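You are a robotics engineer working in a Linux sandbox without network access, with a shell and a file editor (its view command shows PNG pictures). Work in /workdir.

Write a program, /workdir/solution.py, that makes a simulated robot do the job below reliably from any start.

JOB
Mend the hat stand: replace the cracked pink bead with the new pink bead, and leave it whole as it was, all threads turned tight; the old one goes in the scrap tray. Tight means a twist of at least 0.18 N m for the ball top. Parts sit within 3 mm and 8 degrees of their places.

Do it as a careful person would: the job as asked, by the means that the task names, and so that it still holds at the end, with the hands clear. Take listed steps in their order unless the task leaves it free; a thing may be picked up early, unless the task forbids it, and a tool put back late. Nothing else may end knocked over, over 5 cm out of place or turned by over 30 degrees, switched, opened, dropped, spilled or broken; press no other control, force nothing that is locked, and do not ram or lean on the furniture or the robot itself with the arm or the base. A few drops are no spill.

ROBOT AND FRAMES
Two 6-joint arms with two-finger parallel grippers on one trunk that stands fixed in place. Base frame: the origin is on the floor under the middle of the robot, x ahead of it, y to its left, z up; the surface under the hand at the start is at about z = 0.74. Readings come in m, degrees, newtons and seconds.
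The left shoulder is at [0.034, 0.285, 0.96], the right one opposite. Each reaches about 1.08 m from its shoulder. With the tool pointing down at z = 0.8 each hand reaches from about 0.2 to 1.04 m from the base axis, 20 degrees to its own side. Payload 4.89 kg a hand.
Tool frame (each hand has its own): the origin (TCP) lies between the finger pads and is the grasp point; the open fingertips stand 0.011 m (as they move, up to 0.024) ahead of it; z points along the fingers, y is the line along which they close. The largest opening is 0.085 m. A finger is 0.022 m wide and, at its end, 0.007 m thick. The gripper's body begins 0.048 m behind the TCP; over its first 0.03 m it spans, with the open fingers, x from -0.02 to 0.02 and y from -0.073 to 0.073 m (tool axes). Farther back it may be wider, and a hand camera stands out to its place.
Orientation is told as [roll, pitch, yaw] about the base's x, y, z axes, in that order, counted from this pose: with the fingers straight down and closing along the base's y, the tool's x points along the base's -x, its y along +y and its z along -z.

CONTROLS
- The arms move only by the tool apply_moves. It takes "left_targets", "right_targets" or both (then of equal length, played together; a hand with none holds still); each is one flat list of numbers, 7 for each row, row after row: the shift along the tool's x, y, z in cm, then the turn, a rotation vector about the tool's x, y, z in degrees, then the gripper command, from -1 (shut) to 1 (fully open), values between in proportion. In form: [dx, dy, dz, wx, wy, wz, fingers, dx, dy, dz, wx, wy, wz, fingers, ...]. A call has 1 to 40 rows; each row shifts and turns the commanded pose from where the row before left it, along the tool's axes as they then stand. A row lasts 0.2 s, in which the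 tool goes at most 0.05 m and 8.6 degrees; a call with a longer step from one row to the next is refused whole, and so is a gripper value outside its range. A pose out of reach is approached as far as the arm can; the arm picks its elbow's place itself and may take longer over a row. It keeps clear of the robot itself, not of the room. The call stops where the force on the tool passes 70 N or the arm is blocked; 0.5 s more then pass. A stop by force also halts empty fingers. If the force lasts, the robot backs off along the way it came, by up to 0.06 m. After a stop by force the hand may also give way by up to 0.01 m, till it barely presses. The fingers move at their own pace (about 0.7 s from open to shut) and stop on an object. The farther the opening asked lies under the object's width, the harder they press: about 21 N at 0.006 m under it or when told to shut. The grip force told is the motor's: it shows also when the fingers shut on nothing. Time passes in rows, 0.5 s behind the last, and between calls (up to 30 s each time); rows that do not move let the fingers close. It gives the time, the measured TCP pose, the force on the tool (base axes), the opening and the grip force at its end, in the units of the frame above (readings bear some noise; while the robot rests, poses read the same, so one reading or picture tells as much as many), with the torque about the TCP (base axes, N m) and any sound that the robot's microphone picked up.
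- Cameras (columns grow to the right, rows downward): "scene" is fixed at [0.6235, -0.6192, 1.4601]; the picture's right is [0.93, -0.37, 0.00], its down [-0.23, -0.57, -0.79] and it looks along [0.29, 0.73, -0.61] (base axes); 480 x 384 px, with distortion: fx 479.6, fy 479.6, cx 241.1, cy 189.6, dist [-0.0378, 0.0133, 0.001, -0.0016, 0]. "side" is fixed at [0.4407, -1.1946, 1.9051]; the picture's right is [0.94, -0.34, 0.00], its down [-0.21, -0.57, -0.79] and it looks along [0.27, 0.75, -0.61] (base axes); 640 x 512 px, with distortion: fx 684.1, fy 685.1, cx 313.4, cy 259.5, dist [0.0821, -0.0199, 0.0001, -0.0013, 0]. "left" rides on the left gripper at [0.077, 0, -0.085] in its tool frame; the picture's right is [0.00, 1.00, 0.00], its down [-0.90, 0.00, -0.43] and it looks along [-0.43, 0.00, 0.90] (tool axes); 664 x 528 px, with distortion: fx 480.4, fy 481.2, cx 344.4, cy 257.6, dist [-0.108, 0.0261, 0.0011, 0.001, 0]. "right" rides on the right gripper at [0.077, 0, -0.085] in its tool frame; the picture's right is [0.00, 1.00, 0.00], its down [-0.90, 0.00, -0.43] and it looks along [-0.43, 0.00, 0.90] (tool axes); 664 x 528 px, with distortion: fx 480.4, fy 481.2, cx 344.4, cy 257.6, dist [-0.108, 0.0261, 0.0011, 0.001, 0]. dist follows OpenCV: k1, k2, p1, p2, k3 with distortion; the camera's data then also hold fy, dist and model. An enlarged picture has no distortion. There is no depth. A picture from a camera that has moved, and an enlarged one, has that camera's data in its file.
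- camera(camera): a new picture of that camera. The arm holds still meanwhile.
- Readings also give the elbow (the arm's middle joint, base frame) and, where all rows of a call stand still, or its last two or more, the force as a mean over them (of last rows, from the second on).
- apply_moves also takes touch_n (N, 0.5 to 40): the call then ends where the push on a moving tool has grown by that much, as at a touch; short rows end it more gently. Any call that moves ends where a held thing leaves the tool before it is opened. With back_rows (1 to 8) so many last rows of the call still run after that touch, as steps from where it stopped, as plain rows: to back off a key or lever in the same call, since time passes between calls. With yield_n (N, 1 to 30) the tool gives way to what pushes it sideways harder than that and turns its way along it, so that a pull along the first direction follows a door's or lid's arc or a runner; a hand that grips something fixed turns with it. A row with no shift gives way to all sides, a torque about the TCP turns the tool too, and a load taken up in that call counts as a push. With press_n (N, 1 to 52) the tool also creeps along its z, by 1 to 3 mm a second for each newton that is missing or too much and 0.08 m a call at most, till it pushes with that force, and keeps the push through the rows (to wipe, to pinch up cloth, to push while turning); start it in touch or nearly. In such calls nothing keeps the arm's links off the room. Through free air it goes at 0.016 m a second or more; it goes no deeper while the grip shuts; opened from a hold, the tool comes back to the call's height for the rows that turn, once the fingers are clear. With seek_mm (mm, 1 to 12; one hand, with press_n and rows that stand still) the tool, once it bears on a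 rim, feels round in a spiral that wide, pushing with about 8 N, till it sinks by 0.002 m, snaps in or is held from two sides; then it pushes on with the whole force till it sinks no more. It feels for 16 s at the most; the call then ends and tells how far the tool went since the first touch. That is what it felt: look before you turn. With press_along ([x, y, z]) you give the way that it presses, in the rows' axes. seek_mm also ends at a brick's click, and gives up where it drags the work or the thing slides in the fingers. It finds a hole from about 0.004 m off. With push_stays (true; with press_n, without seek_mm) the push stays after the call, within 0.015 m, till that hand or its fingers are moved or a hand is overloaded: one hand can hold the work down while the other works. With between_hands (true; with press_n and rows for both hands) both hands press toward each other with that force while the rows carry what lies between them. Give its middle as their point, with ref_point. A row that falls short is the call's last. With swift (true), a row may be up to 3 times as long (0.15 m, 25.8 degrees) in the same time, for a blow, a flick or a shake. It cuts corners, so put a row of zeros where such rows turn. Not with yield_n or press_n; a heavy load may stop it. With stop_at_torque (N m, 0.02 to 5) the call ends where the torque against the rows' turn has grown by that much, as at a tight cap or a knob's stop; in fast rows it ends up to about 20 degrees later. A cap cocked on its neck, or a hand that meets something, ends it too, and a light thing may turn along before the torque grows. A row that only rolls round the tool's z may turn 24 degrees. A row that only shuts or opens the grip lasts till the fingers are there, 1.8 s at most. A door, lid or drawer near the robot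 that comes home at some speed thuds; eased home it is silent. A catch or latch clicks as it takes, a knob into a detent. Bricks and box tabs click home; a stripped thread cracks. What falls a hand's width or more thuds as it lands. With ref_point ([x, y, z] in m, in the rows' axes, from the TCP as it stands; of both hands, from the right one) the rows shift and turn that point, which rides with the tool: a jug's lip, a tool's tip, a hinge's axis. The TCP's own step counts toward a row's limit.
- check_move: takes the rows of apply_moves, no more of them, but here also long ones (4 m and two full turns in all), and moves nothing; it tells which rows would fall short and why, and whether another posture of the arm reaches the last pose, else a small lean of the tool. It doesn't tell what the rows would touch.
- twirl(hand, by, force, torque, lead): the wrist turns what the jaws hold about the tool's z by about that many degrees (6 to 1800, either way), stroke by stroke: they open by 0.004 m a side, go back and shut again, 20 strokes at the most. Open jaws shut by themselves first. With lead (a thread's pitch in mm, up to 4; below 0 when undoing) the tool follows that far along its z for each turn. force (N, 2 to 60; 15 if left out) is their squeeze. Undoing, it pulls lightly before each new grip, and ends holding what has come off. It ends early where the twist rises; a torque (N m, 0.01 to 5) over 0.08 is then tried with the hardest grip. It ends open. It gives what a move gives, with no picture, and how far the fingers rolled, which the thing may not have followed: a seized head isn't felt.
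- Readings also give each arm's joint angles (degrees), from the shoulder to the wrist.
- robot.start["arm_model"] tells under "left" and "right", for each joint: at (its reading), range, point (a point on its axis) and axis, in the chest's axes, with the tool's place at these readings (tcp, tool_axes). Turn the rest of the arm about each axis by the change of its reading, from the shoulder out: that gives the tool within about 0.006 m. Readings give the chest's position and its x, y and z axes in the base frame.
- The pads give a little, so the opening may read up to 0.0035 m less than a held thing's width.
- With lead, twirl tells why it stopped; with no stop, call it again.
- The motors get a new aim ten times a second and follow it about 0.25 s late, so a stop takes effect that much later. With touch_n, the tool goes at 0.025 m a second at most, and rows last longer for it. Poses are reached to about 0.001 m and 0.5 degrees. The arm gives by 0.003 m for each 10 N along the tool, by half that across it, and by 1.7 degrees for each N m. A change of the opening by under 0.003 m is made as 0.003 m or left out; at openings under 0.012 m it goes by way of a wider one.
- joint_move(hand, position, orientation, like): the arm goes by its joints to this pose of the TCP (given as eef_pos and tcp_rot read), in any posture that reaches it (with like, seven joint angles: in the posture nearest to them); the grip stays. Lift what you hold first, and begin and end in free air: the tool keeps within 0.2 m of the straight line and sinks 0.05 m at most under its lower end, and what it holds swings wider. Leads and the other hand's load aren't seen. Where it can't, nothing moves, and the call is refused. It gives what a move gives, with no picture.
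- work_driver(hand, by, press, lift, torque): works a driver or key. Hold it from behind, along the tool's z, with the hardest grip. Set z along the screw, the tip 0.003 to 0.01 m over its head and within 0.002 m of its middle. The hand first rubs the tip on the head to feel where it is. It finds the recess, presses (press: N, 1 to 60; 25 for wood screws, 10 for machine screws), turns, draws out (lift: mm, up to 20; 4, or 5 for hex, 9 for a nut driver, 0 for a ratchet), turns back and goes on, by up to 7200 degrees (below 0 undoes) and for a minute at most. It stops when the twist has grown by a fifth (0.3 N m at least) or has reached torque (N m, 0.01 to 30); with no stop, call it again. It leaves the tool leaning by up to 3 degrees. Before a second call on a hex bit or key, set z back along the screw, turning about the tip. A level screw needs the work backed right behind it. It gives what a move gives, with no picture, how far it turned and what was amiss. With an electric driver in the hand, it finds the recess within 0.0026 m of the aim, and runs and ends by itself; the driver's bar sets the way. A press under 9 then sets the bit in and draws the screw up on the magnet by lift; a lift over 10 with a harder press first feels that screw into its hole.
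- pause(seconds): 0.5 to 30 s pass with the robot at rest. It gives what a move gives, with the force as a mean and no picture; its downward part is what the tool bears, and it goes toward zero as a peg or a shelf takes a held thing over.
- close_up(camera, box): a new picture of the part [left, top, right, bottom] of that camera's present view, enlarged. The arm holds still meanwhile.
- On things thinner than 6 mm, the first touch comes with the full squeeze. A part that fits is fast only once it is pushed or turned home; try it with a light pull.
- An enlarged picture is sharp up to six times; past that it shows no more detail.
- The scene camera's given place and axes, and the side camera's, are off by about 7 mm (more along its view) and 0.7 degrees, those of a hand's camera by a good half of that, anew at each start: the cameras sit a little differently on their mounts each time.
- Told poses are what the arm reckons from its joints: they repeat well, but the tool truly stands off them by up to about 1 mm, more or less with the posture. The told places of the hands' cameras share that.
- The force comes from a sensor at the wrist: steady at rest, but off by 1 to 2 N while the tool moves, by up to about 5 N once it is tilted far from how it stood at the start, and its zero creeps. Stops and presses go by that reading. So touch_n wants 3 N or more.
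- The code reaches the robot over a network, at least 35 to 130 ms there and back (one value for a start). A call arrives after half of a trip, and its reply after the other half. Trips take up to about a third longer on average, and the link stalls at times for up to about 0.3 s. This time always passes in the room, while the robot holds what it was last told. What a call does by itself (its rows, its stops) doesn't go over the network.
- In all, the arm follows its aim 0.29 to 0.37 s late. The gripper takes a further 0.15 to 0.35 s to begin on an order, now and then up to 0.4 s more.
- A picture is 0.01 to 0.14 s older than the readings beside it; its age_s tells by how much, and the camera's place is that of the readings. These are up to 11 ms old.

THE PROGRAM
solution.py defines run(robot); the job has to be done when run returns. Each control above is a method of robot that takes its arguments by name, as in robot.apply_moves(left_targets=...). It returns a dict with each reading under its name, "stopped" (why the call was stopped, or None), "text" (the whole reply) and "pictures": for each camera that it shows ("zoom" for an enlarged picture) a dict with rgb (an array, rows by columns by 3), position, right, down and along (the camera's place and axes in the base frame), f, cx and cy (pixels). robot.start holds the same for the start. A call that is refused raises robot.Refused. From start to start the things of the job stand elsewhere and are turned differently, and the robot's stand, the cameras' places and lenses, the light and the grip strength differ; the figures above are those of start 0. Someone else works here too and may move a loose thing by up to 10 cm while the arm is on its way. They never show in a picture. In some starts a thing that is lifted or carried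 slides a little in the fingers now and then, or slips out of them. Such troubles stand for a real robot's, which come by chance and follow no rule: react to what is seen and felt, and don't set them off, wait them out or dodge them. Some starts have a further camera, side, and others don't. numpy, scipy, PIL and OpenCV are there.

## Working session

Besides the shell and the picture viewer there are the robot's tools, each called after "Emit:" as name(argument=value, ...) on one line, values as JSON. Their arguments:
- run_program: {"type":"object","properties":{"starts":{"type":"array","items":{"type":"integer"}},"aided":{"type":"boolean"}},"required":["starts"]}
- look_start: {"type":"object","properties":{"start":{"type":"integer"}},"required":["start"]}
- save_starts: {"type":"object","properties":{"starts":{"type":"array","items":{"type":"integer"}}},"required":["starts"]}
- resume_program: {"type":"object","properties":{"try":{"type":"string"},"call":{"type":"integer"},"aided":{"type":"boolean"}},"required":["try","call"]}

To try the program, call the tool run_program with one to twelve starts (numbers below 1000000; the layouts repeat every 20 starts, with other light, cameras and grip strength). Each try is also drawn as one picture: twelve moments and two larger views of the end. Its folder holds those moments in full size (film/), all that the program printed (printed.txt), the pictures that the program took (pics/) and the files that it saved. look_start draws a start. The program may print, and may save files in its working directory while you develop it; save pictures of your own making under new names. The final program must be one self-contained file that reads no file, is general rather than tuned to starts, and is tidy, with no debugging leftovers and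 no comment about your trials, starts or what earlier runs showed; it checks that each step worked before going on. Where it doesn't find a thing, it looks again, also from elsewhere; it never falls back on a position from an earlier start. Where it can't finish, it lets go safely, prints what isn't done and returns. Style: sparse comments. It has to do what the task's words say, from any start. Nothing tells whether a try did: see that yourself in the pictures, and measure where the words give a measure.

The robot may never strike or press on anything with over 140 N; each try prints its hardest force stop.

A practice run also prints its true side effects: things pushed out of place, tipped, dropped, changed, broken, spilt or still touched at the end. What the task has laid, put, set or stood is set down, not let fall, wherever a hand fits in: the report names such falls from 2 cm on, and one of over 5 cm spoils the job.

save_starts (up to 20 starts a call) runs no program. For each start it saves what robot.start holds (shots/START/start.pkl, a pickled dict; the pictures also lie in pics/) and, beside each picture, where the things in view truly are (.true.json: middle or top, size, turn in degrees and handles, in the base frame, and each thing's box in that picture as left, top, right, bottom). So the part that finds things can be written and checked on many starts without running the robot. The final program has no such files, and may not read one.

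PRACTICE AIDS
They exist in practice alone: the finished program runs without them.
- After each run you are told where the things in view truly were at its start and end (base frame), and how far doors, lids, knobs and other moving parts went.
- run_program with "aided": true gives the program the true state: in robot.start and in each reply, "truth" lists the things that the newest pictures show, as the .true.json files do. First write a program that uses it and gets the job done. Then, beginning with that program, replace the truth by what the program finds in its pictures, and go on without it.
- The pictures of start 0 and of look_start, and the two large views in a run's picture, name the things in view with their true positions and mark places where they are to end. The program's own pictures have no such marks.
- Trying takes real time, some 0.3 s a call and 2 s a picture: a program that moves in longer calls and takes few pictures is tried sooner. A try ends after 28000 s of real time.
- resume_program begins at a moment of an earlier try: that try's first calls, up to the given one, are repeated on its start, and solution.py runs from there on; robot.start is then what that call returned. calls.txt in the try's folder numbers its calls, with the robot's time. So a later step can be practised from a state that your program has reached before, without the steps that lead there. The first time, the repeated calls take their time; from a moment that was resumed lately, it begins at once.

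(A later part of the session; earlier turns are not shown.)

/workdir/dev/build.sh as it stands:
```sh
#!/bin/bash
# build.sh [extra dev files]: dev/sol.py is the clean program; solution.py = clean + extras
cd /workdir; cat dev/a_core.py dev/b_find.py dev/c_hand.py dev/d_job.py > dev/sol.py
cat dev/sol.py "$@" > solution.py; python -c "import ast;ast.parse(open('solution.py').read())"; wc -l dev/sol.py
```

```bash
cd /workdir && cat dev/d_job.py
```

```text
class Turner:
    """Turns the ball on the rod, stroke by stroke. The way is 1 to unscrew it and -1 to screw it on.

    The hand presses down as it turns, which keeps the loose foot from turning along.
    """

    def __init__(self, hands, bench, way):
        self.stand, self.ball, self.way = bench.stand, bench.ball, way
        top = self.stand.tip + UP * (self.ball.half + 0.006)
        # Near the end of its reach the hand has to lean, which leaves room for short strokes only.
        styles = [(0, 150)] + [(p, 60) for p in range(-5, -36, -5)] + [(p, 30) for p in (-25, -30, -35)]
        hands = sorted(hands, key=lambda hand: norm(top - hand.shoulder))
        for (self.pitch, self.sweep), self.hand in itertools.product(styles, hands):
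            self.azimuth = self.hand.azimuth(top)
            if self.hand.slack(Pose(top, self.azimuth + self.sweep * np.array([-1, 0, 1]), self.pitch)).min() > 0:
                break
        else:
            raise Setback("the ball top is out of reach")
        self.rate = 8 if self.pitch else 24
        self.start_yaw = self.azimuth - way * self.sweep
        self.most_strokes = 1800 // self.sweep
        self.bias = np.zeros(3)

    def follow(self, middle):
        self.stand.place = np.r_[middle[:2], self.stand.place[2]]
        self.stand.lift += middle[2] - self.stand.seat(self.ball)[2]

    def look_from(self, yaw):
        """Turn the open fingers round the ball to this yaw and measure the ball between them."""
        middle = self.stand.seat(self.ball)
        if abs(yaw - self.hand.pose.yaw) > 1:
            self.hand.twist(yaw - self.hand.pose.yaw, self.rate)
        self.hand.settle(Pose(middle, yaw, self.pitch), 0.0008)
        view = self.hand.view(self.hand.picture())
        found = self.hand.spot(view, self.ball, middle + self.bias, UP)
        if not found:
            raise Setback("the ball top is not between the fingers")
        return view, found.place

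    def centre(self):
        """Views from three sides cancel the camera's error, and so tell how large it is."""
        self.bias = np.zeros(3)
        views, places = zip(*(self.look_from(self.azimuth + self.way * k * self.sweep) for k in (1, 0, -1)))
        middle = self.ball.measure(views, np.mean(places, 0), UP).place
        self.bias = np.mean([view.axes @ (place - middle) for view, place in zip(views, places)], 0) @ views[-1].axes
        self.follow(middle)

    def release(self):
        self.hand.set_opening(self.ball.opening)
        self.follow(self.look_from(self.start_yaw)[1] - self.bias)

    def grip(self):
        self.hand.settle(Pose(self.stand.seat(self.ball), self.start_yaw, self.pitch))
        self.hand.tare()
        self.hand.close_on(self.ball)

    def stroke(self, angle, rate, **options):
        before = self.hand.pose.yaw
        stopped = self.hand.twist(self.way * angle, rate, self.way * angle / 360 * THREAD_LEAD, **options)
        self.stand.lift += (self.hand.pose.yaw - before) / 360 * THREAD_LEAD
        return stopped

    def comes_off(self):
        """Try the ball with a light pull."""
        self.hand.bear(0)
        self.hand.nudge(UP * 0.003)
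        if self.hand.push > -3:
            return True
        self.hand.nudge(-UP * 0.003)
        return False

    def unscrew(self):
        """Ends holding the ball, free of the thread."""
        for count in range(self.most_strokes):
            self.grip()
            if count == 0:
                for force in (14, 22, 30):
                    self.hand.bear(force)
                    self.stroke(18, 4)
                    if self.hand.torque < 0.25:
                        break
            self.hand.bear(4)
            self.stroke(self.azimuth + self.sweep - self.hand.pose.yaw, self.rate)
            if self.stand.lift > THREAD_LENGTH - 0.0005 and self.comes_off():
                return
            self.release()
        raise Setback("the ball top does not come off")

    def tighten(self):
        """Turn in small steps until the twist is high enough. False if the ball is not down yet."""
        before = 0.0
        for force in range(10, 20):
            self.hand.bear(force)
            self.stroke(4, 2)
            if min(before, self.hand.torque) > TIGHT:
                return True
            before = self.hand.torque
        return False

    def screw_home(self):
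        seated = False
        for _ in range(self.most_strokes):
            self.grip()
            if seated:
                seated, tight = False, self.tighten()
            else:
                near = self.stand.lift < 0.0025
                self.hand.bear(9 if near else 4)
                seated, tight = self.stroke(2 * self.sweep, 8 if near else self.rate, stop_at_torque=0.1), False
            self.release()
            if tight:
                return
        raise Setback("the ball top does not get tight")


class Job:
    def __init__(self, robot):
        self.robot, self.readings, self.bench = robot, dict(robot.start), Bench()
        self.stand, self.tray = self.bench.stand, self.bench.tray
        self.hands = [Hand(robot, side, self.readings) for side in ("left", "right")]
        self.active, self.tight, self.checked = None, False, False
        self.trying, self.shunned = None, []

    # Getting about

    def travel(self, hand, goal):
        """Take a hand to a pose, straight or over the things on the table, with the other hand at rest."""
        if self.active not in (None, hand):
            self.travel(self.active, self.active.rest)
        self.active = hand
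        start, top = hand.pose, self.bench.level + ROD_HEIGHT + (0.1 if self.bench.ball in self.stand.stack else 0.065)

        def raised(pose, pull, upright):
            inward = unit((hand.shoulder - pose.place) * [1, 1, 0])
            above = pose.shifted(pull * inward + UP * max(top - pose.place[2], 0))
            return [above] + [above._replace(pitch=0.0)] * upright

        pulls = sorted(itertools.product((0, 0.04, 0.1, 0.2), repeat=2), key=sum)
        routes = [raised(start, first, upright) + raised(goal, last, upright)[::-1] + [goal]
                  for upright, (first, last) in itertools.product((False, True), pulls)]
        if norm(goal.place - start.place) < 0.25 or min(start.place[2], goal.place[2]) > self.bench.level + 0.15:
            routes.insert(0, [goal])
        if hand.load:
            routes = sorted(routes + self.low_routes(hand, goal), key=lambda route: self.exposure([start, *route]))
        margins = []
        for route in routes:
            margins.append(self.margin(hand, route))
            if margins[-1] >= 0:
                break
        if max(margins) < -0.012:
            raise Setback(f"the {hand.side} hand finds no clear way")
        hand.move(*routes[np.argmax(margins)], step=0.025 if hand.load else 0.035)
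        hand.settle(goal, 0.003)
        self.active = None if goal is hand.rest else hand

    def low_routes(self, hand, goal):
        """Ways that keep a held part close over the board and climb only beside the stand."""
        def ramp(pose, aside, height):
            held = pose.place + pose.turn @ hand.seat
            down = UP * (self.bench.level + hand.load.half + height - held[2])
            if norm((held - self.stand.place)[:2]) > 0.1 or down[2] > -0.05:
                return [pose.shifted(down)]
            out = (self.stand.place + aside - held) * [1, 1, 0]
            return [pose.shifted(0.65 * out), pose.shifted(out + down)]

        start, asides = hand.pose, np.concatenate([radius * circle(UP, 12) for radius in (0.11, 0.14, 0.17, 0.2)])
        heights = list(itertools.product((CARRY_HEIGHT, 0.045, 0.075), repeat=2))
        return [ramp(start, aside, first) + ramp(goal, aside, last)[::-1] + [goal]
                for aside, (first, last) in itertools.product(asides, heights)]

    def exposure(self, poses):
        """A route's length, weighted by how far a held part would fall."""
        places = np.array([pose.place for pose in poses])
        return norm(np.diff(places, axis=0)) @ ((places[1:, 2] + places[:-1, 2]) / 2 - self.bench.level)

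    def margin(self, hand, route):
        """By how much a route keeps the gap it should: 20 mm, or less close to its two ends."""
        legs = [between(a, b, 0.008) for a, b in zip([hand.pose, *route], route)]
        path = Pose(*map(np.concatenate, zip(*legs)))
        room, slack = self.bench.room(hand.balls(path)), hand.slack(path)
        gaps = [room[end] - 0.002 + 0.15 * norm(path.place - path.place[end]) for end in (0, -1)]
        if slack.min() < min(slack[0], 0) - 0.001 or room.min() < min(room[0], room[-1], 0.003) - 0.002:
            return -1.0
        return (room - np.minimum(np.minimum(*gaps), 0.02)).min()

    def withdraw(self, hand):
        """Take the open fingers away from what stands between them."""
        pose = hand.pose
        ways = [pose.shifted(pose.turn @ way) for way in ((0, 0, -0.08), (0.06, 0, -0.005), (-0.06, 0, -0.005))]
        margins = [self.margin(hand, [way]) - 0.01 * k for k, way in enumerate(ways)]
        hand.move(ways[np.argmax(margins)], step=0.02)

    def viewpoint(self, hand, point, offset, yaw, pitch):
        """The free pose nearest to this yaw and pitch that has the point at an offset in the tool's frame."""
        yaws, pitches = map(np.ravel, np.meshgrid(np.r_[yaw, hand.azimuth(point) + YAWS], np.r_[pitch, -45, PITCHES]))
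        poses = aimed(point, np.array(offset), yaws, pitches)
        free = (hand.slack(poses) > 0.002) & (self.bench.room(hand.balls(poses)) > 0.008)
        if not free.any():
            raise Setback(f"the {hand.side} hand cannot get near enough")
        return poses.at(np.where(free, np.abs(yaws - yaw) / 4 + np.abs(pitches - pitch), np.inf).argmin())

    def nearest(self, point):
        return min(self.hands, key=lambda hand: norm(point - hand.shoulder))

    # Looking

    def views(self):
        """Views of the table: from the resting hands, from the fixed cameras, then from closer by."""
        for hand in sorted(self.hands, key=lambda hand: hand is not self.active):
            hand.opening = 0.085
            self.travel(hand, hand.rest)
            yield hand.look()
        for camera in ("scene", "side"):
            if camera in self.robot.start["pictures"]:
                yield View(self.robot.camera(camera=camera)["pictures"][camera])
        for hand, (x, y) in itertools.product(self.hands, ((0.85, 0.1), (0.85, 0.45), (0.55, 0.45), (0.55, 0.1))):
            point = np.array([x, y * hand.sign, self.bench.level])
            yaw = hand.azimuth(point) + 160 * hand.sign
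            if self.attempt(lambda: self.travel(hand, self.viewpoint(hand, point, (0, 0, 0.36), yaw, 25))):
                yield hand.look()

    def find_missing(self):
        views = []
        for view in self.views():
            views.append(view)
            for seen in views[::-1] if self.bench.spots is None else [view]:
                self.bench.seek(seen)
            if self.bench.spots is None and len(views) > 1 and not self.stand.lost:
                self.bench.map_board(views[:2])
            if not self.bench.missing and self.bench.spots is not None:
                return
        for part in self.bench.loose:
            part.mistaken = []
        raise Setback("cannot see the " + " nor the ".join(thing.name for thing in self.bench.missing))

    def calibrate(self):
        for hand in self.hands:
            pictures = [self.robot.start["pictures"][hand.side]]
            for goal in (hand.rest, hand.rest.shifted([0.05, -0.1 * hand.sign, -0.05]), hand.rest):
                self.travel(hand, goal)
                pictures.append(hand.picture())
                if hand.calibrate(pictures):
                    break

    def inspect(self, hand, thing, pose):
        """Measure a thing from a pose. True if it was about where it had been thought to be."""
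        before = thing.place
        for turn in (0, 30, -30):
            nearby = aimed(before, (before - pose.place) @ pose.turn, pose.yaw + turn, pose.pitch)
            if hand.slack(nearby) > 0:
                self.travel(hand, nearby.back(abs(turn) / 1000) if hand.slack(nearby.back(0.03)) > 0 else nearby)
                if self.bench.notice(hand.look(), thing):
                    return norm(thing.place - before) < 0.012
        raise self.bench.lose(thing)

    def look_at(self, thing, hand):
        point = self.stand.tip - UP * 0.06 if thing is self.stand else thing.place
        self.inspect(hand, thing, self.viewpoint(hand, point, (0, 0, 0.2), hand.azimuth(point), -25))

    def examine(self, part):
        """Learn which way up a part lies: from above and, while the ball's hole is hidden, from three sides."""
        hand = self.nearest(part.place)
        for yaw, pitch in ((160 * hand.sign, 25), (100 * hand.sign, -35), (0, -35), (-100 * hand.sign, -35)):
            yaw += hand.azimuth(part.place)
            self.inspect(hand, part, self.viewpoint(hand, part.place, (0, 0, 0.07), yaw, pitch))
            if part.axis_known:
                break

    # Planning grips

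    def options(self, hand, part, point, seat, pitches=PITCHES):
        """The poses in which a hand can hold a part at a point, and how good each is."""
        azimuth, on_rod = hand.azimuth(point), norm((point - self.stand.place)[:2]) < 0.01
        yaws, pitches = map(np.ravel, np.meshgrid(azimuth + YAWS, pitches))
        poses = aimed(point, seat, yaws, pitches)
        rise = self.stand.tip[2] + part.half + 0.03 - point[2] if on_rod else 0.05
        ways = [poses.back(d) for d in (0, 0.02, 0.05, 0.08)] + [poses.shifted(UP * rise * k) for k in (0.5, 1)]
        skip = [part] + self.stand.stack * int(on_rod)
        slack = np.min([hand.slack(way) for way in ways], 0)
        bodies = [hand.balls(way, part.opening) for way in ways] + [hand.balls(poses, 2 * part.radius)]
        room = np.min([self.bench.room(balls, skip) for balls in bodies], 0)
        lean = poses.turn[:, :, 2] @ heading(azimuth)
        merit = (np.minimum(room, 0.012) + 0.2 * np.minimum(room, 0.03) + 0.1 * np.minimum(slack, 0.03) + 0.005 * lean
                 - 2e-4 * np.abs(pitches - 35) - 5e-6 * np.abs(yaws - hand.pose.yaw))
        usable = (slack > 0.003) & (room > -0.001)
        return poses.at(usable), merit[usable]

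    @staticmethod
    def misses(part, axes, ends, want):
        """The angles from the wanted axis for a part that is held with each of the axes, at each of the ends."""
        cosines = axes @ (want @ ends.turn).T
        return degrees_of(np.abs(cosines) if part.shape is BEAD else cosines)

    def plan_grip(self, part, goal, want, hands, pitches):
        """The hand and the pose to take a part in, so that it can be set down at the goal the wanted way up."""
        plans = []
        for hand in hands:
            starts, merit = self.options(hand, part, self.bench.where(part), part.seat, pitches)
            if not len(merit):
                continue
            axes = part.axis @ starts.turn
            if part.shape is BEAD:
                merit -= 10 * (np.abs(axes[:, 1]) > 0.6)
            for other, failed in self.shunned:
                merit -= 0.05 * (other is hand) * (np.hypot(starts.yaw - failed.yaw, starts.pitch - failed.pitch) < 35)
            if goal is not None:
                ends, end_merit = self.options(hand, part, goal, part.seat)
                merit += (end_merit - 0.002 * self.misses(part, axes, ends, want)).max(1) if len(end_merit) else -1
            plans.append((merit.max() + 0.004 * (hand is self.active), hand, starts.at(merit.argmax())))
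        if not plans:
            raise Setback(f"no hand can get at the {part.name}")
        return max(plans, key=lambda plan: plan[0])[1:]

    def plan_end(self, hand, point, want=UP):
        ends, merit = self.options(hand, hand.load, point, hand.seat)
        if not len(merit):
            raise Setback(f"the {hand.side} hand cannot take the {hand.load.name} to its place")
        return ends.at((merit - 0.002 * self.misses(hand.load, hand.load_axis, ends, want)).argmax())

    # Taking and leaving parts

    def reach_in(self, hand, part, grip):
        """Bring the open fingers round a part and centre them on it by sight."""
        def around(place):
            # A part on the bare table is taken higher up, as the board's edge may lie under a fingertip.
            height = max(place[2], self.bench.level + part.half)
            return aimed(np.r_[place[:2], height], part.seat, grip.yaw, grip.pitch)

        found = Sighting(1.0, self.bench.where(part), part.axis)
        if hand.move(around(found.place), step=0.02, touch_n=7):
            raise Setback(f"the fingers met something on the way to the {part.name}")
        for _ in range(3):
            guess, found = found.place, hand.spot(hand.view(hand.picture()), part, found.place, found.axis)
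            if not found:
                raise Setback(f"the {part.name} is not between the fingers")
            hand.settle(around(found.place), 0.0005)
            if norm(found.place - guess) < 0.004:
                break
        return found

    def fetch(self, part, goal, want=UP, hands=None, pitches=PITCHES):
        """Take a part up, clear of the rod or the board, and return the hand that has it."""
        on_rod, upright, looked = part in self.stand.stack, part.upright, None
        for _ in range(6):
            hand, grip = self.trying = self.plan_grip(part, goal, want, hands or self.hands, pitches)
            if part.shape is BALL and upright and not part.upright:
                raise Setback(f"the {part.name} has rolled")
            if looked is hand and np.hypot(grip.yaw - hand.pose.yaw, grip.pitch - hand.pose.pitch) < 25:
                break
            hand.opening = part.opening
            looked = hand if self.inspect(hand, self.stand if on_rod else part, grip.back(0.08)) else None
        else:
            raise Setback(f"the {part.name} does not stay in its place")
        self.travel(hand, grip.back(0.06))
        found = self.reach_in(hand, part, grip)
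        hand.close_on(part)
        self.trying, self.shunned = None, []
        self.carry(hand, part, found)
        return hand

    def carry(self, hand, part, found):
        hand.hold(part, found)
        self.bench.take(part)
        self.lift(hand)

    def lift(self, hand):
        on_rod = norm((hand.held - self.stand.place)[:2]) < 0.015
        height = (self.stand.tip[2] + 0.014 if on_rod else self.bench.level + CARRY_HEIGHT) + hand.load.half
        for _ in range(3):
            if hand.held[2] > height - 0.004:
                return
            point, pose = np.r_[hand.held[:2], height], hand.pose
            straight = pose.shifted(point - hand.held)
            hand.move(straight if hand.slack(straight) > 0 else self.viewpoint(hand, point, hand.seat, *pose[1:]),
                      step=0.01)
            hand.look()
        raise Setback(f"the {hand.load.name} does not come up")

    def set_down(self, hand, floor, want=UP, hover=CARRY_HEIGHT):
        part = hand.load
        grip = self.plan_end(hand, floor + UP * part.half, want)
        self.travel(hand, grip.shifted(UP * hover))
        hand.look()
        point = floor + UP * part.rest_height(hand.turn @ hand.load_axis)
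        for height, step in ((0.008, 0.005), (-0.016, 0.002)):
            if hand.move(aimed(point + UP * height, hand.seat, grip.yaw, grip.pitch), step=step, touch_n=4):
                break
        else:
            raise Setback(f"the {part.name} finds nothing to stand on")
        if hand.held[2] > point[2] + 0.006:
            raise Setback(f"something is in the way of the {part.name}")
        hand.let_go()
        if part.tilt(part.axis) < 18:
            part.axis = UP
        self.bench.loose.append(part)
        self.withdraw(hand)
        self.inspect(hand, part, hand.pose)

    def parking(self, part, hand):
        return self.bench.free_spot(part, [hand, self.nearest(self.destination(part))])

    def destination(self, part):
        return self.tray.place + UP * (TRAY_FLOOR + part.half) if part is self.bench.cracked else self.stand.seat(part)

    def park(self, hand, want=UP):
        self.set_down(hand, self.parking(hand.load, hand), want)

    def sight_rod(self, hand, plan):
        """Look past the held part at the rod, from beside the pose that the plan gives for it."""
        offset = hand.seat + ((0.03, 0, 0.042) if hand.load.shape is BALL else (0.05, 0, 0.052))
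        for _ in range(4):
            grip = plan()
            if self.inspect(hand, self.stand, self.viewpoint(hand, self.stand.tip, offset, *grip[1:])):
                return grip
        raise Setback("the hat stand does not stay in its place")

    def thread(self, hand, plan, within, **touch):
        """Lower the held part over the rod's tip. True once it is seated."""
        part = hand.load
        for miss in np.r_[np.zeros((2, 3)), 0.002 * circle(UP, 4)]:
            _, yaw, pitch = self.sight_rod(hand, plan)
            over = self.stand.tip + UP * part.half + miss
            self.travel(hand, self.viewpoint(hand, over + UP * 0.016, hand.seat, yaw, pitch))
            hand.look()
            if part.tilt(orient(yaw, pitch) @ hand.load_axis) > 5:
                raise Setback(f"the {part.name} sits askew in the fingers")
            if hand.slack(aimed(over + UP * 0.004, hand.seat, yaw, pitch)) < -0.002:
                raise Setback(f"the {part.name} sits too low in the fingers")
            hand.settle(aimed(over + UP * 0.004, hand.seat, yaw, pitch))
            hand.tare()
            seat = self.stand.seat(part) + miss
            hand.move(aimed(seat - UP * 0.005, hand.seat, yaw, pitch), **touch)
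            hand.look()
            if hand.held[2] < seat[2] + within:
                return True
            self.lift(hand)
        return False

    def reach_ball(self, way):
        ball = self.bench.ball
        for _ in range(4):
            turner = Turner(self.hands, self.bench, way)
            hand, middle = turner.hand, self.stand.seat(ball)
            hand.opening = ball.opening
            if self.inspect(hand, self.stand, self.viewpoint(hand, middle, (0, 0, 0.085), turner.azimuth, -35)):
                self.travel(hand, self.viewpoint(hand, self.stand.seat(ball), (0, 0, 0.06), turner.azimuth, -30))
                turner.follow(self.reach_in(hand, ball, Pose(middle, turner.azimuth, turner.pitch)).place)
                return turner
        raise Setback("the hat stand does not stay in its place")

    # The steps

    def take_ball_off(self):
        turner = self.reach_ball(1)
        turner.centre()
        if not self.bench.level_known:
            self.stand.place, self.stand.lift = self.stand.place + UP * self.stand.lift, 0.0
            self.bench.level, self.bench.level_known = self.stand.place[2], True
        self.tight = False
        turner.unscrew()
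        self.stand.lift = THREAD_LENGTH
        self.carry(turner.hand, turner.ball, Sighting(1.0, turner.hand.pose.place, UP))
        self.park(turner.hand)

    def take_bead_off(self):
        part = self.stand.stack[-1]
        part.fell = False
        self.park(self.fetch(part, self.parking(part, self.nearest(self.stand.place)) + UP * part.half))

    def scrap(self):
        part = self.bench.cracked
        fell, part.fell = part.fell, False
        self.look_at(self.tray, self.plan_grip(part, self.destination(part), UP, self.hands, PITCHES)[0])
        if fell or not self.bench.scrapped:
            hand = self.fetch(part, self.destination(part))
            self.set_down(hand, self.tray.place + UP * TRAY_FLOOR, hover=TRAY_HEIGHT + 0.012)

    def stand_up(self, part):
        """Turn a part that has rolled back upright. A ball whose hole is hidden is turned to show it."""
        self.examine(part)
        if not part.upright:
            hand, want = self.nearest(part.place), UP
            if not part.axis_known:
                part.axis, want = UP, heading(hand.azimuth(part.place) + 40 * hand.sign)
            self.park(self.fetch(part, self.parking(part, hand) + UP * part.radius, want), want)

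    def put_bead_on(self, part):
        hand = self.fetch(part, self.stand.seat(part))
        if not self.thread(hand, lambda: self.plan_end(hand, self.stand.seat(part)), 0.004, step=0.003, touch_n=9):
            raise Setback(f"the {part.name} does not go on the rod")
        hand.let_go()
        part.axis = UP
        self.stand.stack.append(part)
        self.withdraw(hand)
        self.inspect(hand, self.stand, hand.pose)

    def put_ball_on(self):
        ball, turner = self.bench.ball, Turner(self.hands, self.bench, -1)
        hand, pitch = turner.hand, turner.pitch
        if not len(self.options(hand, ball, ball.place, ball.seat, [pitch])[1]):
            return self.park(self.fetch(ball, self.parking(ball, hand) + UP * ball.half))
        self.fetch(ball, None, hands=[hand], pitches=[pitch])
        self.stand.lift = THREAD_LENGTH

        def plan():
            nonlocal turner
            turner = Turner([hand], self.bench, -1)
            if turner.pitch < pitch:
                raise Setback("the ball top needs another grip")
            if turner.pitch > pitch:
                turner.pitch, turner.sweep, turner.start_yaw, turner.rate = pitch, 30, turner.azimuth + 30, 8
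            return Pose(self.stand.tip, turner.start_yaw, pitch)

        if not self.thread(hand, plan, 0.0015, step=0.001, touch_n=5):
            ball.axis_known = False
            raise Setback("the ball top does not go on the rod")
        hand.bear(5)
        turner.stroke(2 * turner.sweep, 8, pivot=hand.seat)
        if turner.comes_off():
            raise Setback("the thread of the ball top does not take")
        hand.let_go()
        self.stand.stack.append(ball)
        turner.follow(ball.place)
        self.screw_home(turner)

    def screw_home(self, turner):
        turner.centre()
        turner.screw_home()
        self.withdraw(turner.hand)
        self.tight = True

    def check(self):
        """Look the finished work over."""
        for thing in (self.stand, self.tray):
            self.look_at(thing, self.nearest(thing.place))
        self.examine(self.bench.cracked)
        self.checked = True

    def next_step(self):
        bench, stack = self.bench, self.stand.stack
        whole = stack[:2] + [bench.new, bench.teal, bench.ball]
        if bench.missing or bench.spots is None:
            return self.find_missing
        if stack != whole[:len(stack)] or stack[-1].fell or self.tight and self.stand.lift > 0.0025:
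            if stack[-1] is bench.ball:
                return self.take_ball_off
            return self.scrap if stack[-1] is bench.cracked else self.take_bead_off
        if bench.cracked.fell or not bench.scrapped:
            return self.scrap
        if stack != whole:
            part = whole[len(stack)]
            if not part.upright:
                return lambda: self.stand_up(part)
            return self.put_ball_on if part is bench.ball else lambda: self.put_bead_on(part)
        if not self.tight:
            return lambda: self.screw_home(self.reach_ball(-1))
        return None if self.checked else self.check

    def recover(self):
        """After a setback: set down what is still held, note what slipped away, and get the fingers clear."""
        if self.trying:
            self.shunned.append(self.trying)
        hand, self.trying = self.active, None
        if hand is None:
            return
        part, hand.load = hand.load, None
        hand.pause(2)
        if part and hand.gripping():
            hand.load = part
            hand.look()
            self.lift(hand)
            return self.park(hand)
        if part:
            part.slip()
            self.bench.loose.append(part)
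        hand.set_opening(max(hand.opening, 0.07))
        if self.bench.room(hand.balls(between(hand.pose, hand.pose, 1))).min() < 0.03:
            self.withdraw(hand)

    def finish(self):
        """Leave nothing in the fingers and take the hand away."""
        hand = self.active
        if hand and hand.load:
            hand.move(hand.pose.shifted(UP * (self.bench.level - hand.held[2])), step=0.003, touch_n=5)
            hand.let_go()
            self.withdraw(hand)
        if hand:
            self.travel(hand, hand.rest)

    def undone(self):
        bench, stack = self.bench, self.stand.stack
        return [text for done, text in ((bench.scrapped, "the cracked bead is not in the scrap tray"),
                                        (stack[2:3] == [bench.new], "the new bead is not on the stand"),
                                        (stack[3:4] == [bench.teal], "the teal bead is not in its place"),
                                        (self.tight, "the ball top is not screwed back on")) if not done]

    def attempt(self, action):
        try:
            action()
            return True
        except (Setback, self.robot.Refused) as setback:
            print(f"Setback: {setback}")
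            return False

    def run(self):
        self.attempt(self.calibrate)
        failures = in_a_row = 0
        while failures < MOST_SETBACKS and in_a_row < 5 and self.readings["clock"] < MOST_SECONDS:
            step = self.next_step()
            if step is None:
                break
            if self.attempt(step):
                in_a_row = 0
            else:
                failures, in_a_row = failures + 1, in_a_row + 1
                any(self.attempt(self.recover) for _ in range(3))
        self.attempt(self.finish)
        undone = self.undone()
        print("Not done: " + "; ".join(undone) if undone else "The hat stand is mended.")


def run(robot):
    Job(robot).run()
```

```bash
cd /workdir && dev/build.sh && cmp solution.py dev/sol.py && awk 'length > 120' solution.py | wc -l && grep -n "truth\|open(\|pickle" solution.py; mkdir -p dev_bak3 && cp dev/a_core.py dev/b_find.py dev/c_hand.py dev/d_job.py dev_bak3/ && ls runs | tail -20
```

```text
1550 dev/sol.py
0
014_start68
014_start72
014_start76
014_start78
015_start62
015_start67
015_start69
015_start70
015_start71
015_start73
015_start74
015_start79
016_start64
016_start66
016_start75
016_start77
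016_start83
016_start86
016_start92
016_start98
```

Emit:
run_program(starts=[100,101,102,103,104,105])

```text
start 100: the program ran to its end; ended at 675 s after 444 calls; force stops 0; side effects: none; picture: runs/017_start100/film.png
truly, at the start (base frame, m): hat stand foot middle [0.856, 0.073, 0.835], turned -97.0 degrees; white bead middle [0.856, 0.073, 0.785], turned -97.0 degrees; yellow bead middle [0.856, 0.073, 0.821], turned -97.0 degrees; pink bead middle [0.863, 0.187, 0.767], turned 68.0 degrees; teal bead middle [0.856, 0.073, 0.893], turned -97.0 degrees; ball top middle [0.856, 0.073, 0.937], turned -97.0 degrees; cracked pink bead middle [0.856, 0.073, 0.857], turned -97.0 degrees; scrap top [0.813, -0.116, 0.753], turned -90.0 degrees
truly, at the end (base frame, m): hat stand foot middle [0.858, 0.075, 0.835], turned -99.0 degrees; white bead middle [0.858, 0.075, 0.785], turned -99.0 degrees; yellow bead middle [0.858, 0.075, 0.821], turned -99.0 degrees; pink bead middle [0.858, 0.075, 0.857], turned 68.0 degrees; teal bead middle [0.857, 0.076, 0.893], turned -100.0 degrees; ball top middle [0.858, 0.075, 0.937], turned 100.0 degrees; cracked pink bead middle [0.812, -0.114, 0.771], turned -89.0 degrees; scrap top [0.813, -0.116, 0.753], turned -90.0 degrees
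The hat stand is mended.

start 101: the program ran to its end; ended at 773 s after 485 calls; force stops 0; side effects: none; picture: runs/017_start101/film.png
truly, at the start (base frame, m): hat stand foot middle [0.871, 0.159, 0.835], turned -112.0 degrees; white bead middle [0.871, 0.159, 0.785], turned -112.0 degrees; yellow bead middle [0.871, 0.159, 0.821], turned -112.0 degrees; pink bead middle [0.741, 0.054, 0.767], turned 178.0 degrees; teal bead middle [0.871, 0.159, 0.893], turned -112.0 degrees; ball top middle [0.871, 0.159, 0.937], turned -112.0 degrees; cracked pink bead middle [0.871, 0.159, 0.857], turned -112.0 degrees; scrap top [0.819, -0.079, 0.753], turned -87.0 degrees; scrap tray middle [0.819, -0.079, 0.761], turned -87.0 degrees
truly, at the end (base frame, m): hat stand foot middle [0.874, 0.16, 0.835], turned -109.0 degrees; white bead middle [0.874, 0.16, 0.785], turned -109.0 degrees; yellow bead middle [0.874, 0.16, 0.821], turned -109.0 degrees; pink bead middle [0.873, 0.16, 0.857], turned -174.0 degrees; teal bead middle [0.873, 0.16, 0.893], turned -135.0 degrees; ball top middle [0.874, 0.16, 0.937], turned -153.0 degrees; cracked pink bead middle [0.819, -0.079, 0.771], turned -114.0 degrees; scrap top [0.819, -0.079, 0.753], turned -87.0 degrees
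Setback: the ball top slipped out of the fingers
The hat stand is mended.

start 102: the program ran to its end; ended at 702 s after 455 calls; force stops 0; side effects: none; picture: runs/017_start102/film.png
truly, at the start (base frame, m): hat stand foot middle [0.856, -0.053, 0.835], turned -74.0 degrees; white bead middle [0.856, -0.053, 0.785], turned -74.0 degrees; yellow bead middle [0.856, -0.053, 0.821], turned -74.0 degrees; pink bead middle [0.872, 0.12, 0.767], turned -156.0 degrees; teal bead middle [0.856, -0.053, 0.893], turned -74.0 degrees; ball top middle [0.856, -0.053, 0.937], turned -74.0 degrees; cracked pink bead middle [0.856, -0.053, 0.857], turned -74.0 degrees; scrap top [0.834, -0.21, 0.753], turned -84.0 degrees
truly, at the end (base frame, m): hat stand foot middle [0.856, -0.054, 0.835], turned -77.0 degrees; white bead middle [0.855, -0.054, 0.785], turned -77.0 degrees; yellow bead middle [0.855, -0.054, 0.821], turned -77.0 degrees; pink bead middle [0.855, -0.054, 0.857], turned -144.0 degrees; teal bead middle [0.855, -0.054, 0.893], turned -156.0 degrees; ball top middle [0.856, -0.054, 0.937], turned -66.0 degrees; cracked pink bead middle [0.833, -0.21, 0.771], turned -66.0 degrees; scrap top [0.834, -0.21, 0.753], turned -84.0 degrees
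Setback: the teal bead slipped out of the fingers
The hat stand is mended.

start 103: the program ran to its end; ended at 684 s after 393 calls; force stops 0; side effects: hs ball on the floor; picture: runs/017_start103/film.png
truly, at the start (base frame, m): hat stand foot middle [0.897, -0.105, 0.835], turned -82.0 degrees; white bead middle [0.897, -0.105, 0.785], turned -82.0 degrees; yellow bead middle [0.897, -0.105, 0.821], turned -82.0 degrees; pink bead middle [0.781, 0.16, 0.767], turned 150.0 degrees; teal bead middle [0.897, -0.105, 0.893], turned -82.0 degrees; ball top middle [0.897, -0.105, 0.937], turned -82.0 degrees; cracked pink bead middle [0.897, -0.105, 0.857], turned -82.0 degrees; scrap top [0.754, -0.002, 0.753], turned -178.0 degrees; scrap tray middle [0.754, -0.002, 0.761], turned -178.0 degrees
truly, at the end (base frame, m): hat stand foot middle [0.896, -0.106, 0.835], turned -81.0 degrees; white bead middle [0.896, -0.106, 0.785], turned -81.0 degrees; yellow bead middle [0.896, -0.106, 0.821], turned -81.0 degrees; pink bead middle [0.781, 0.16, 0.767], turned 150.0 degrees; teal bead middle [0.896, -0.106, 0.893], turned -81.0 degrees; cracked pink bead middle [0.896, -0.106, 0.857], turned -81.0 degrees; scrap top [0.754, -0.002, 0.753], turned -178.0 degrees
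Setback: the ball top slipped out of the fingers
Setback: cannot see the ball top
Setback: cannot see the ball top
Setback: cannot see the ball top
Setback: cannot see the ball top
Not done: the cracked bead is not in the scrap tray; the new bead is not on the stand; the ball top is not screwed back on

start 104: the program ran to its end; ended at 1046 s after 671 calls; force stops 0; side effects: none; picture: runs/017_start104/film.png
truly, at the start (base frame, m): hat stand foot middle [0.889, -0.099, 0.835], turned -100.0 degrees; white bead middle [0.889, -0.099, 0.785], turned -100.0 degrees; yellow bead middle [0.889, -0.099, 0.821], turned -100.0 degrees; pink bead middle [0.769, -0.117, 0.767], turned 58.0 degrees; teal bead middle [0.889, -0.099, 0.893], turned -100.0 degrees; ball top middle [0.889, -0.099, 0.937], turned -100.0 degrees; cracked pink bead middle [0.889, -0.099, 0.857], turned -100.0 degrees; scrap top [0.813, -0.296, 0.753], turned -92.0 degrees
truly, at the end (base frame, m): hat stand foot middle [0.888, -0.098, 0.835], turned -99.0 degrees; white bead middle [0.888, -0.098, 0.785], turned -99.0 degrees; yellow bead middle [0.888, -0.098, 0.821], turned -99.0 degrees; pink bead middle [0.887, -0.098, 0.857], turned 57.0 degrees; teal bead middle [0.887, -0.097, 0.893], turned -139.0 degrees; ball top middle [0.888, -0.098, 0.937], turned 79.0 degrees; cracked pink bead middle [0.812, -0.295, 0.771], turned -90.0 degrees; scrap top [0.813, -0.296, 0.753], turned -92.0 degrees
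The hat stand is mended.

start 105: the program ran to its end; ended at 619 s after 406 calls; force stops 0; side effects: none; picture: runs/017_start105/film.png
truly, at the start (base frame, m): hat stand foot middle [0.835, 0.108, 0.835], turned -33.0 degrees; white bead middle [0.835, 0.108, 0.785], turned -33.0 degrees; yellow bead middle [0.835, 0.108, 0.821], turned -33.0 degrees; pink bead middle [0.882, 0.236, 0.767], turned -150.0 degrees; teal bead middle [0.835, 0.108, 0.893], turned -33.0 degrees; ball top middle [0.835, 0.108, 0.937], turned -33.0 degrees; cracked pink bead middle [0.835, 0.108, 0.857], turned -33.0 degrees; scrap top [0.803, -0.066, 0.753], turned -91.0 degrees; scrap tray middle [0.803, -0.066, 0.761], turned -91.0 degrees
truly, at the end (base frame, m): hat stand foot middle [0.835, 0.108, 0.835], turned -32.0 degrees; white bead middle [0.835, 0.109, 0.785], turned -32.0 degrees; yellow bead middle [0.835, 0.109, 0.821], turned -32.0 degrees; pink bead middle [0.835, 0.108, 0.857], turned 178.0 degrees; teal bead middle [0.836, 0.108, 0.893], turned -62.0 degrees; ball top middle [0.835, 0.108, 0.937], turned 8.0 degrees; cracked pink bead middle [0.802, -0.066, 0.771], turned -33.0 degrees; scrap top [0.803, -0.066, 0.753], turned -91.0 degrees
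The hat stand is mended.
```

View /workdir/runs/017_start103/film.png

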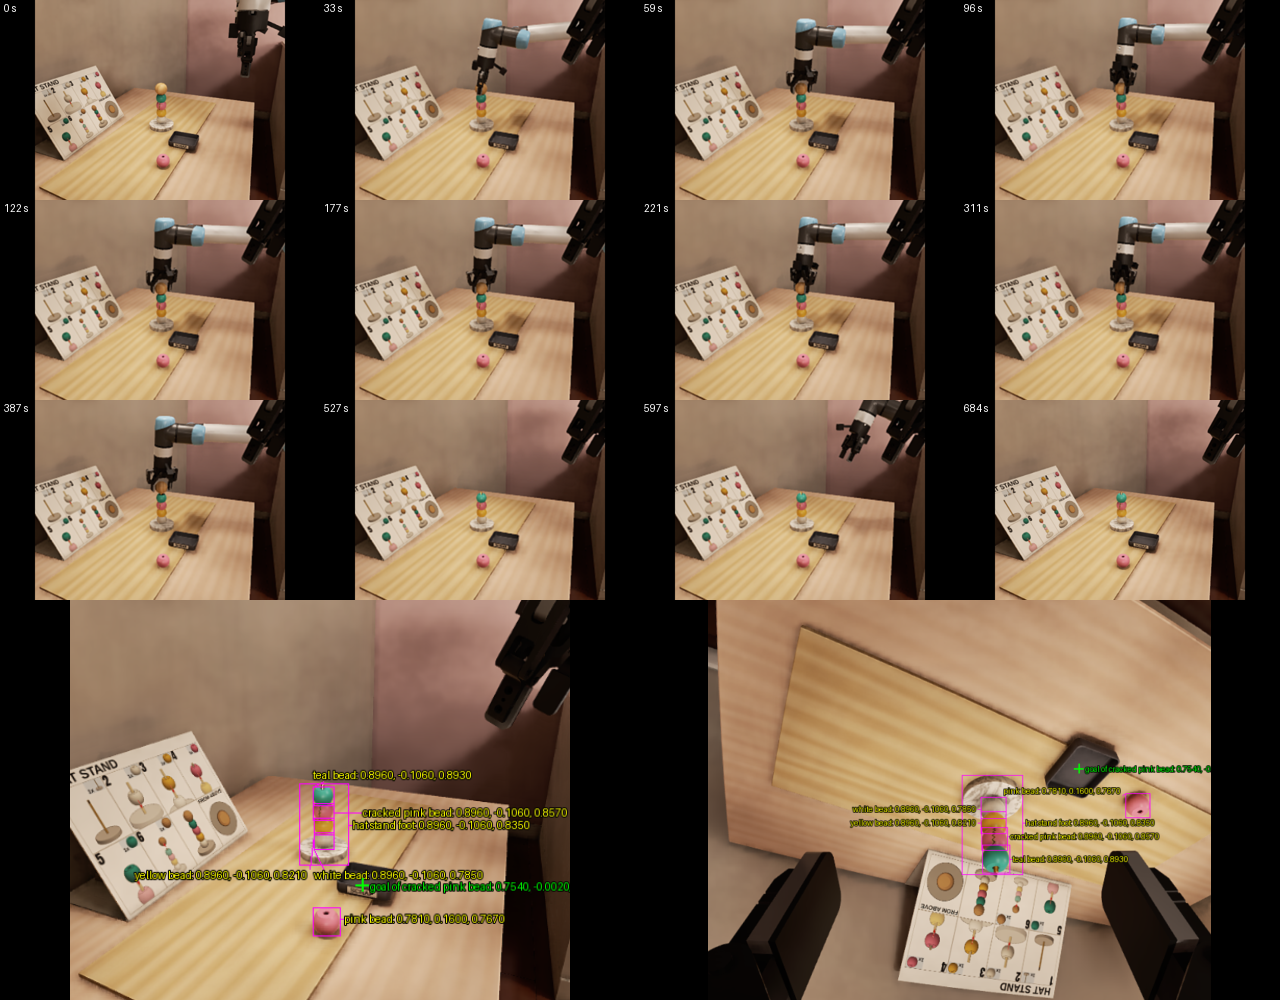

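```bash
cd /workdir && cat dev/pics.py && sed -n 1,400p runs/017_start103/calls.txt | cut -c1-200 | sed -n 95,150p
```

```text
from data import *
run=glob.glob('runs/'+sys.argv[1])[0]; lo,hi=map(int,sys.argv[2:4])
calls=[int(l.split()[0]) for l in open(run+'/calls.txt') if 'camera' in l]
fs=[f for f in sorted(glob.glob(run+'/pics/*.png')) if not f.split('/')[-1].startswith('000')]
print(len(calls),len(fs)); ims=[]
for c,f in zip(calls,fs):
    if lo<=c<=hi:
        im=cv2.imread(f)[...,::-1].copy(); cv2.putText(im,f"{c} {f.split('_')[-1][:-4]}",(5,40),0,1.2,(255,255,0),2); ims.append(im)
mont(ims,5,300)
95 147.7 s apply_moves
96 148.8 s pause
97 149.0 s camera
98 150.2 s apply_moves
99 151.4 s apply_moves
100 152.5 s apply_moves
101 153.7 s apply_moves
102 155.1 s apply_moves
103 156.7 s apply_moves
104 160.6 s apply_moves
105 162.8 s apply_moves
106 167.0 s apply_moves
107 168.2 s apply_moves
108 169.3 s pause
109 169.4 s camera
110 170.6 s apply_moves
111 171.8 s apply_moves
112 172.9 s apply_moves
113 174.1 s apply_moves
114 175.7 s apply_moves
115 177.3 s apply_moves
116 181.4 s apply_moves
117 183.2 s apply_moves
118 187.2 s apply_moves
119 188.4 s apply_moves
120 189.5 s pause
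121 189.6 s camera
122 190.8 s apply_moves
123 192.0 s apply_moves
124 193.2 s apply_moves
125 194.3 s apply_moves
126 195.9 s apply_moves
127 197.5 s apply_moves
128 201.4 s apply_moves
129 203.3 s apply_moves
130 207.3 s apply_moves
131 208.4 s apply_moves
132 209.6 s pause
133 209.7 s camera
134 210.9 s apply_moves
135 212.1 s apply_moves
136 213.2 s apply_moves
137 214.4 s apply_moves
138 215.8 s apply_moves
139 217.3 s apply_moves
140 221.3 s apply_moves
141 223.3 s apply_moves
142 227.3 s apply_moves
143 228.7 s apply_moves
144 229.8 s pause
145 229.9 s camera
146 231.5 s apply_moves
147 233.1 s apply_moves
148 237.1 s apply_moves
149 239.2 s apply_moves
150 243.3 s apply_moves
```

```bash
cd /workdir && sed -n 255,300p runs/017_start103/calls.txt | tr '\n' ';'; echo; cd dev && sed -n 1,30p data.py; cd .. ; PYTHONPATH=dev python dev/pics.py 017_start103 240 320; ls runs/017_start103 runs/017_start103/film
```

```text
255 421.8 s pause;256 423.4 s apply_moves;257 427.2 s apply_moves;258 428.3 s pause;259 428.5 s camera;260 430.8 s apply_moves;261 431.9 s pause;262 432.1 s camera;263 433.3 s camera;264 434.6 s camera;265 441.7 s apply_moves;266 442.9 s pause;267 443.0 s camera;268 446.5 s apply_moves;269 447.6 s pause;270 447.8 s camera;271 451.1 s apply_moves;272 452.2 s pause;273 452.4 s camera;274 455.4 s apply_moves;275 456.5 s pause;276 456.6 s camera;277 462.6 s apply_moves;278 468.4 s apply_moves;279 469.5 s pause;280 469.7 s camera;281 473.1 s apply_moves;282 474.3 s pause;283 474.4 s camera;284 477.7 s apply_moves;285 478.8 s pause;286 478.9 s camera;287 481.9 s apply_moves;288 483.1 s pause;289 483.2 s camera;290 486.2 s pause;291 491.8 s apply_moves;292 492.9 s pause;293 493.1 s camera;294 495.4 s apply_moves;295 496.6 s pause;296 496.7 s camera;297 498.0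 s camera;298 499.3 s camera;299 506.3 s apply_moves;300 507.5 s pause;
import sys,glob,json,pickle,time; sys.path.insert(0,'dev')
from sol import *
np.set_printoptions(precision=2,suppress=True,linewidth=200)
A0=np.array([[0,1,0],[-0.9026,0,-0.4304],[-0.4304,0,0.9026]]); E0=np.array([0.07685,0,-0.0846])
def load(path):
    d = json.load(open(path + '.json')); d['rgb'] = cv2.imread(path + '.png')[..., ::-1]; return d
def mount(pics,w=0.0851):
    pic=dict(pics[0],rgb=np.mean([p['rgb'] for p in pics],0)); v=View(pic,E0,A0)
    p,T,s=fit([v],lambda v,p,T:finger_edges(v,p,T,w),np.zeros(3),np.eye(3),[0.003]*3+[0.004]*3,(35,14,6,3),True)
    return (E0-p)@T,A0@T,s
def hview(pic,p,R,m): return View(pic,p+R@m[0],m[1]@R.T)
def pose_of(pic):
    R=np.array([pic[k] for k in ('right','down','along')]).T@A0; return np.array(pic['position'])-R@E0,R
def getview(run,n,side):
    fs=sorted(glob.glob(f'{run}/pics/*_{side}.png'))[:2]; m=mount([load(f[:-4]) for f in fs])
    pic=load(f'{run}/pics/{n:03d}_{side}'); return hview(pic,*pose_of(pic),m)
def draw(v,pts,col=(0,255,0),im=None):
    im=v.rgb.astype(np.uint8).copy() if im is None else im
    for u in v.project(pts): cv2.circle(im,tuple(np.round(u).astype(int)),1,col,-1)
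    return im
def mont(ims,cols,w=400,out='my/a.png'):
    ims=[cv2.resize(i,(w,int(w*ims[0].shape[0]/ims[0].shape[1])),interpolation=cv2.INTER_AREA) for i in ims]
    while len(ims)%cols: ims.append(ims[0]*0)
    cv2.imwrite(out,np.vstack([np.hstack(ims[i:i+cols]) for i in range(0,len(ims),cols)])[...,::-1])
import re,os
def logof(run): return open(run+('/log.txt' if os.path.exists(run+'/log.txt') else '/printed.txt')).read()
def dumps(run):
    txt=logof(run); E={m[0]:np.array(m[1].split(),float)/1000 for m in re.findall(r'calib (\w+) True \[([^\]]*)\]',txt)}
    for d in pickle.load(open(run+'/dump.pkl','rb')):
        rgb=cv2.imdecode(d['jpg'],1); w=d['view']
runs/017_start103:
calls.txt
film
film.png
pics
printed.txt
solution.py

runs/017_start103/film:
00_0s.png
01_33s.png
02_59s.png
03_96s.png
04_122s.png
05_177s.png
06_221s.png
07_311s.png
08_387s.png
09_527s.png
10_597s.png
11_684s.pngTraceback (most recent call last):
  File "/workdir/dev/pics.py", line 1, in <module>
    from data import *
  File "/workdir/dev/data.py", line 2, in <module>
    from sol import *
  File "/workdir/dev/sol.py", line 5, in <module>
    import cv2
ModuleNotFoundError: No module named 'cv2'
```

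View /workdir/my/a.png

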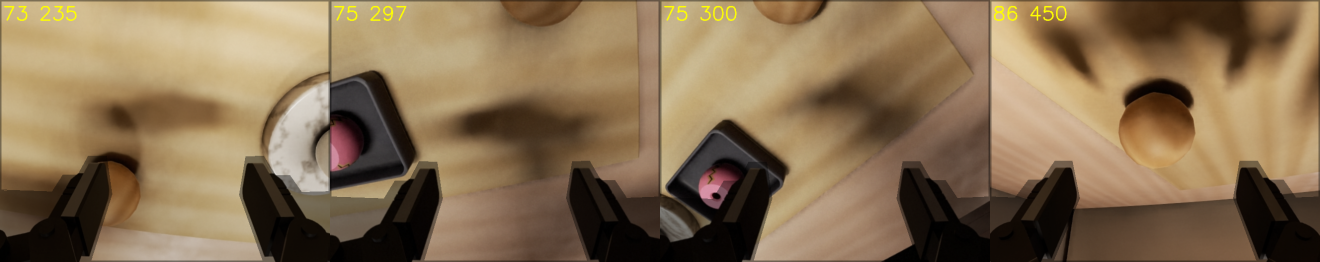

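```bash
cd /workdir && sed -n 225,258p runs/017_start103/calls.txt | tr '\n' ';'; echo; python dev/pics.py 017_start103 225 290
```

```text
225 368.9 s apply_moves;226 372.8 s apply_moves;227 374.6 s apply_moves;228 378.8 s apply_moves;229 379.9 s apply_moves;230 381.1 s apply_moves;231 382.2 s pause;232 382.5 s camera;233 383.7 s apply_moves;234 384.9 s apply_moves;235 386.0 s apply_moves;236 387.2 s apply_moves;237 388.6 s apply_moves;238 390.2 s apply_moves;239 394.3 s apply_moves;240 396.2 s apply_moves;241 400.3 s apply_moves;242 401.5 s apply_moves;243 402.7 s apply_moves;244 404.0 s pause;245 404.1 s camera;246 405.5 s apply_moves;247 407.1 s apply_moves;248 411.3 s apply_moves;249 412.9 s apply_moves;250 414.5 s apply_moves;251 415.8 s apply_moves;252 417.0 s pause;253 417.1 s camera;254 419.1 s apply_moves;255 421.8 s pause;256 423.4 s apply_moves;257 427.2 s apply_moves;258 428.3 s pause;
76 76
```

View /workdir/my/a.png

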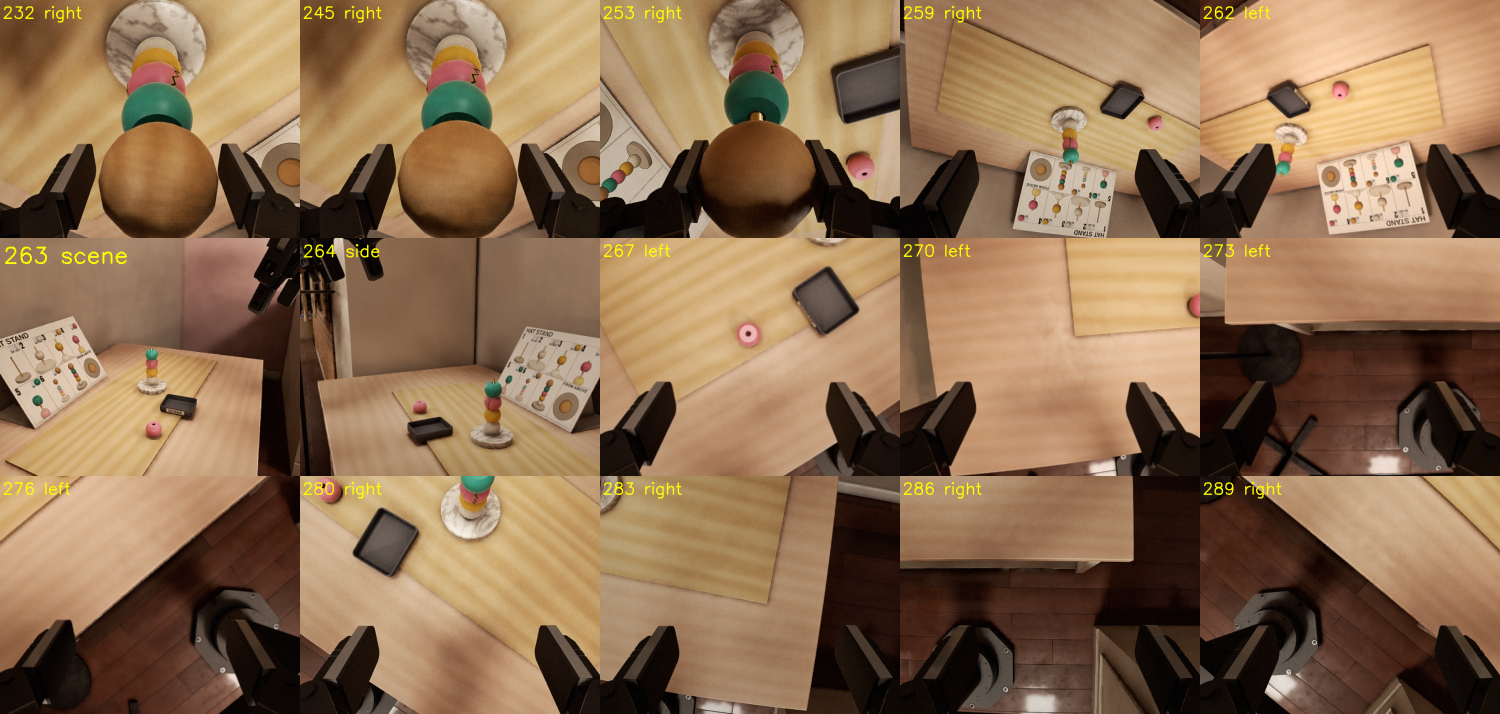

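```bash
cd /workdir && python dev/pics.py 017_start100 90 175; cat runs/017_start100/calls.txt | sed -n 110,150p | tr '\n' ';'
```

```text
74 74
110 157.8 s apply_moves;111 158.9 s apply_moves;112 160.0 s apply_moves;113 161.2 s apply_moves;114 162.5 s apply_moves;115 164.0 s apply_moves;116 167.5 s apply_moves;117 169.2 s apply_moves;118 172.8 s apply_moves;119 173.9 s apply_moves;120 174.9 s pause;121 174.9 s camera;122 176.1 s apply_moves;123 177.2 s apply_moves;124 178.7 s apply_moves;125 180.2 s apply_moves;126 183.7 s apply_moves;127 185.2 s apply_moves;128 186.8 s apply_moves;129 188.1 s apply_moves;130 189.1 s pause;131 189.2 s camera;132 193.9 s apply_moves;133 195.0 s pause;134 195.0 s camera;135 196.6 s apply_moves;136 198.5 s apply_moves;137 199.8 s apply_moves;138 201.8 s apply_moves;139 202.9 s apply_moves;140 203.9 s pause;141 204.0 s camera;142 206.8 s apply_moves;143 207.8 s pause;144 207.9 s camera;145 209.9 s apply_moves;146 213.2 s apply_moves;147 214.3 s pause;148 214.3 s camera;149 215.5 s apply_moves;150 216.6 s apply_moves;
```

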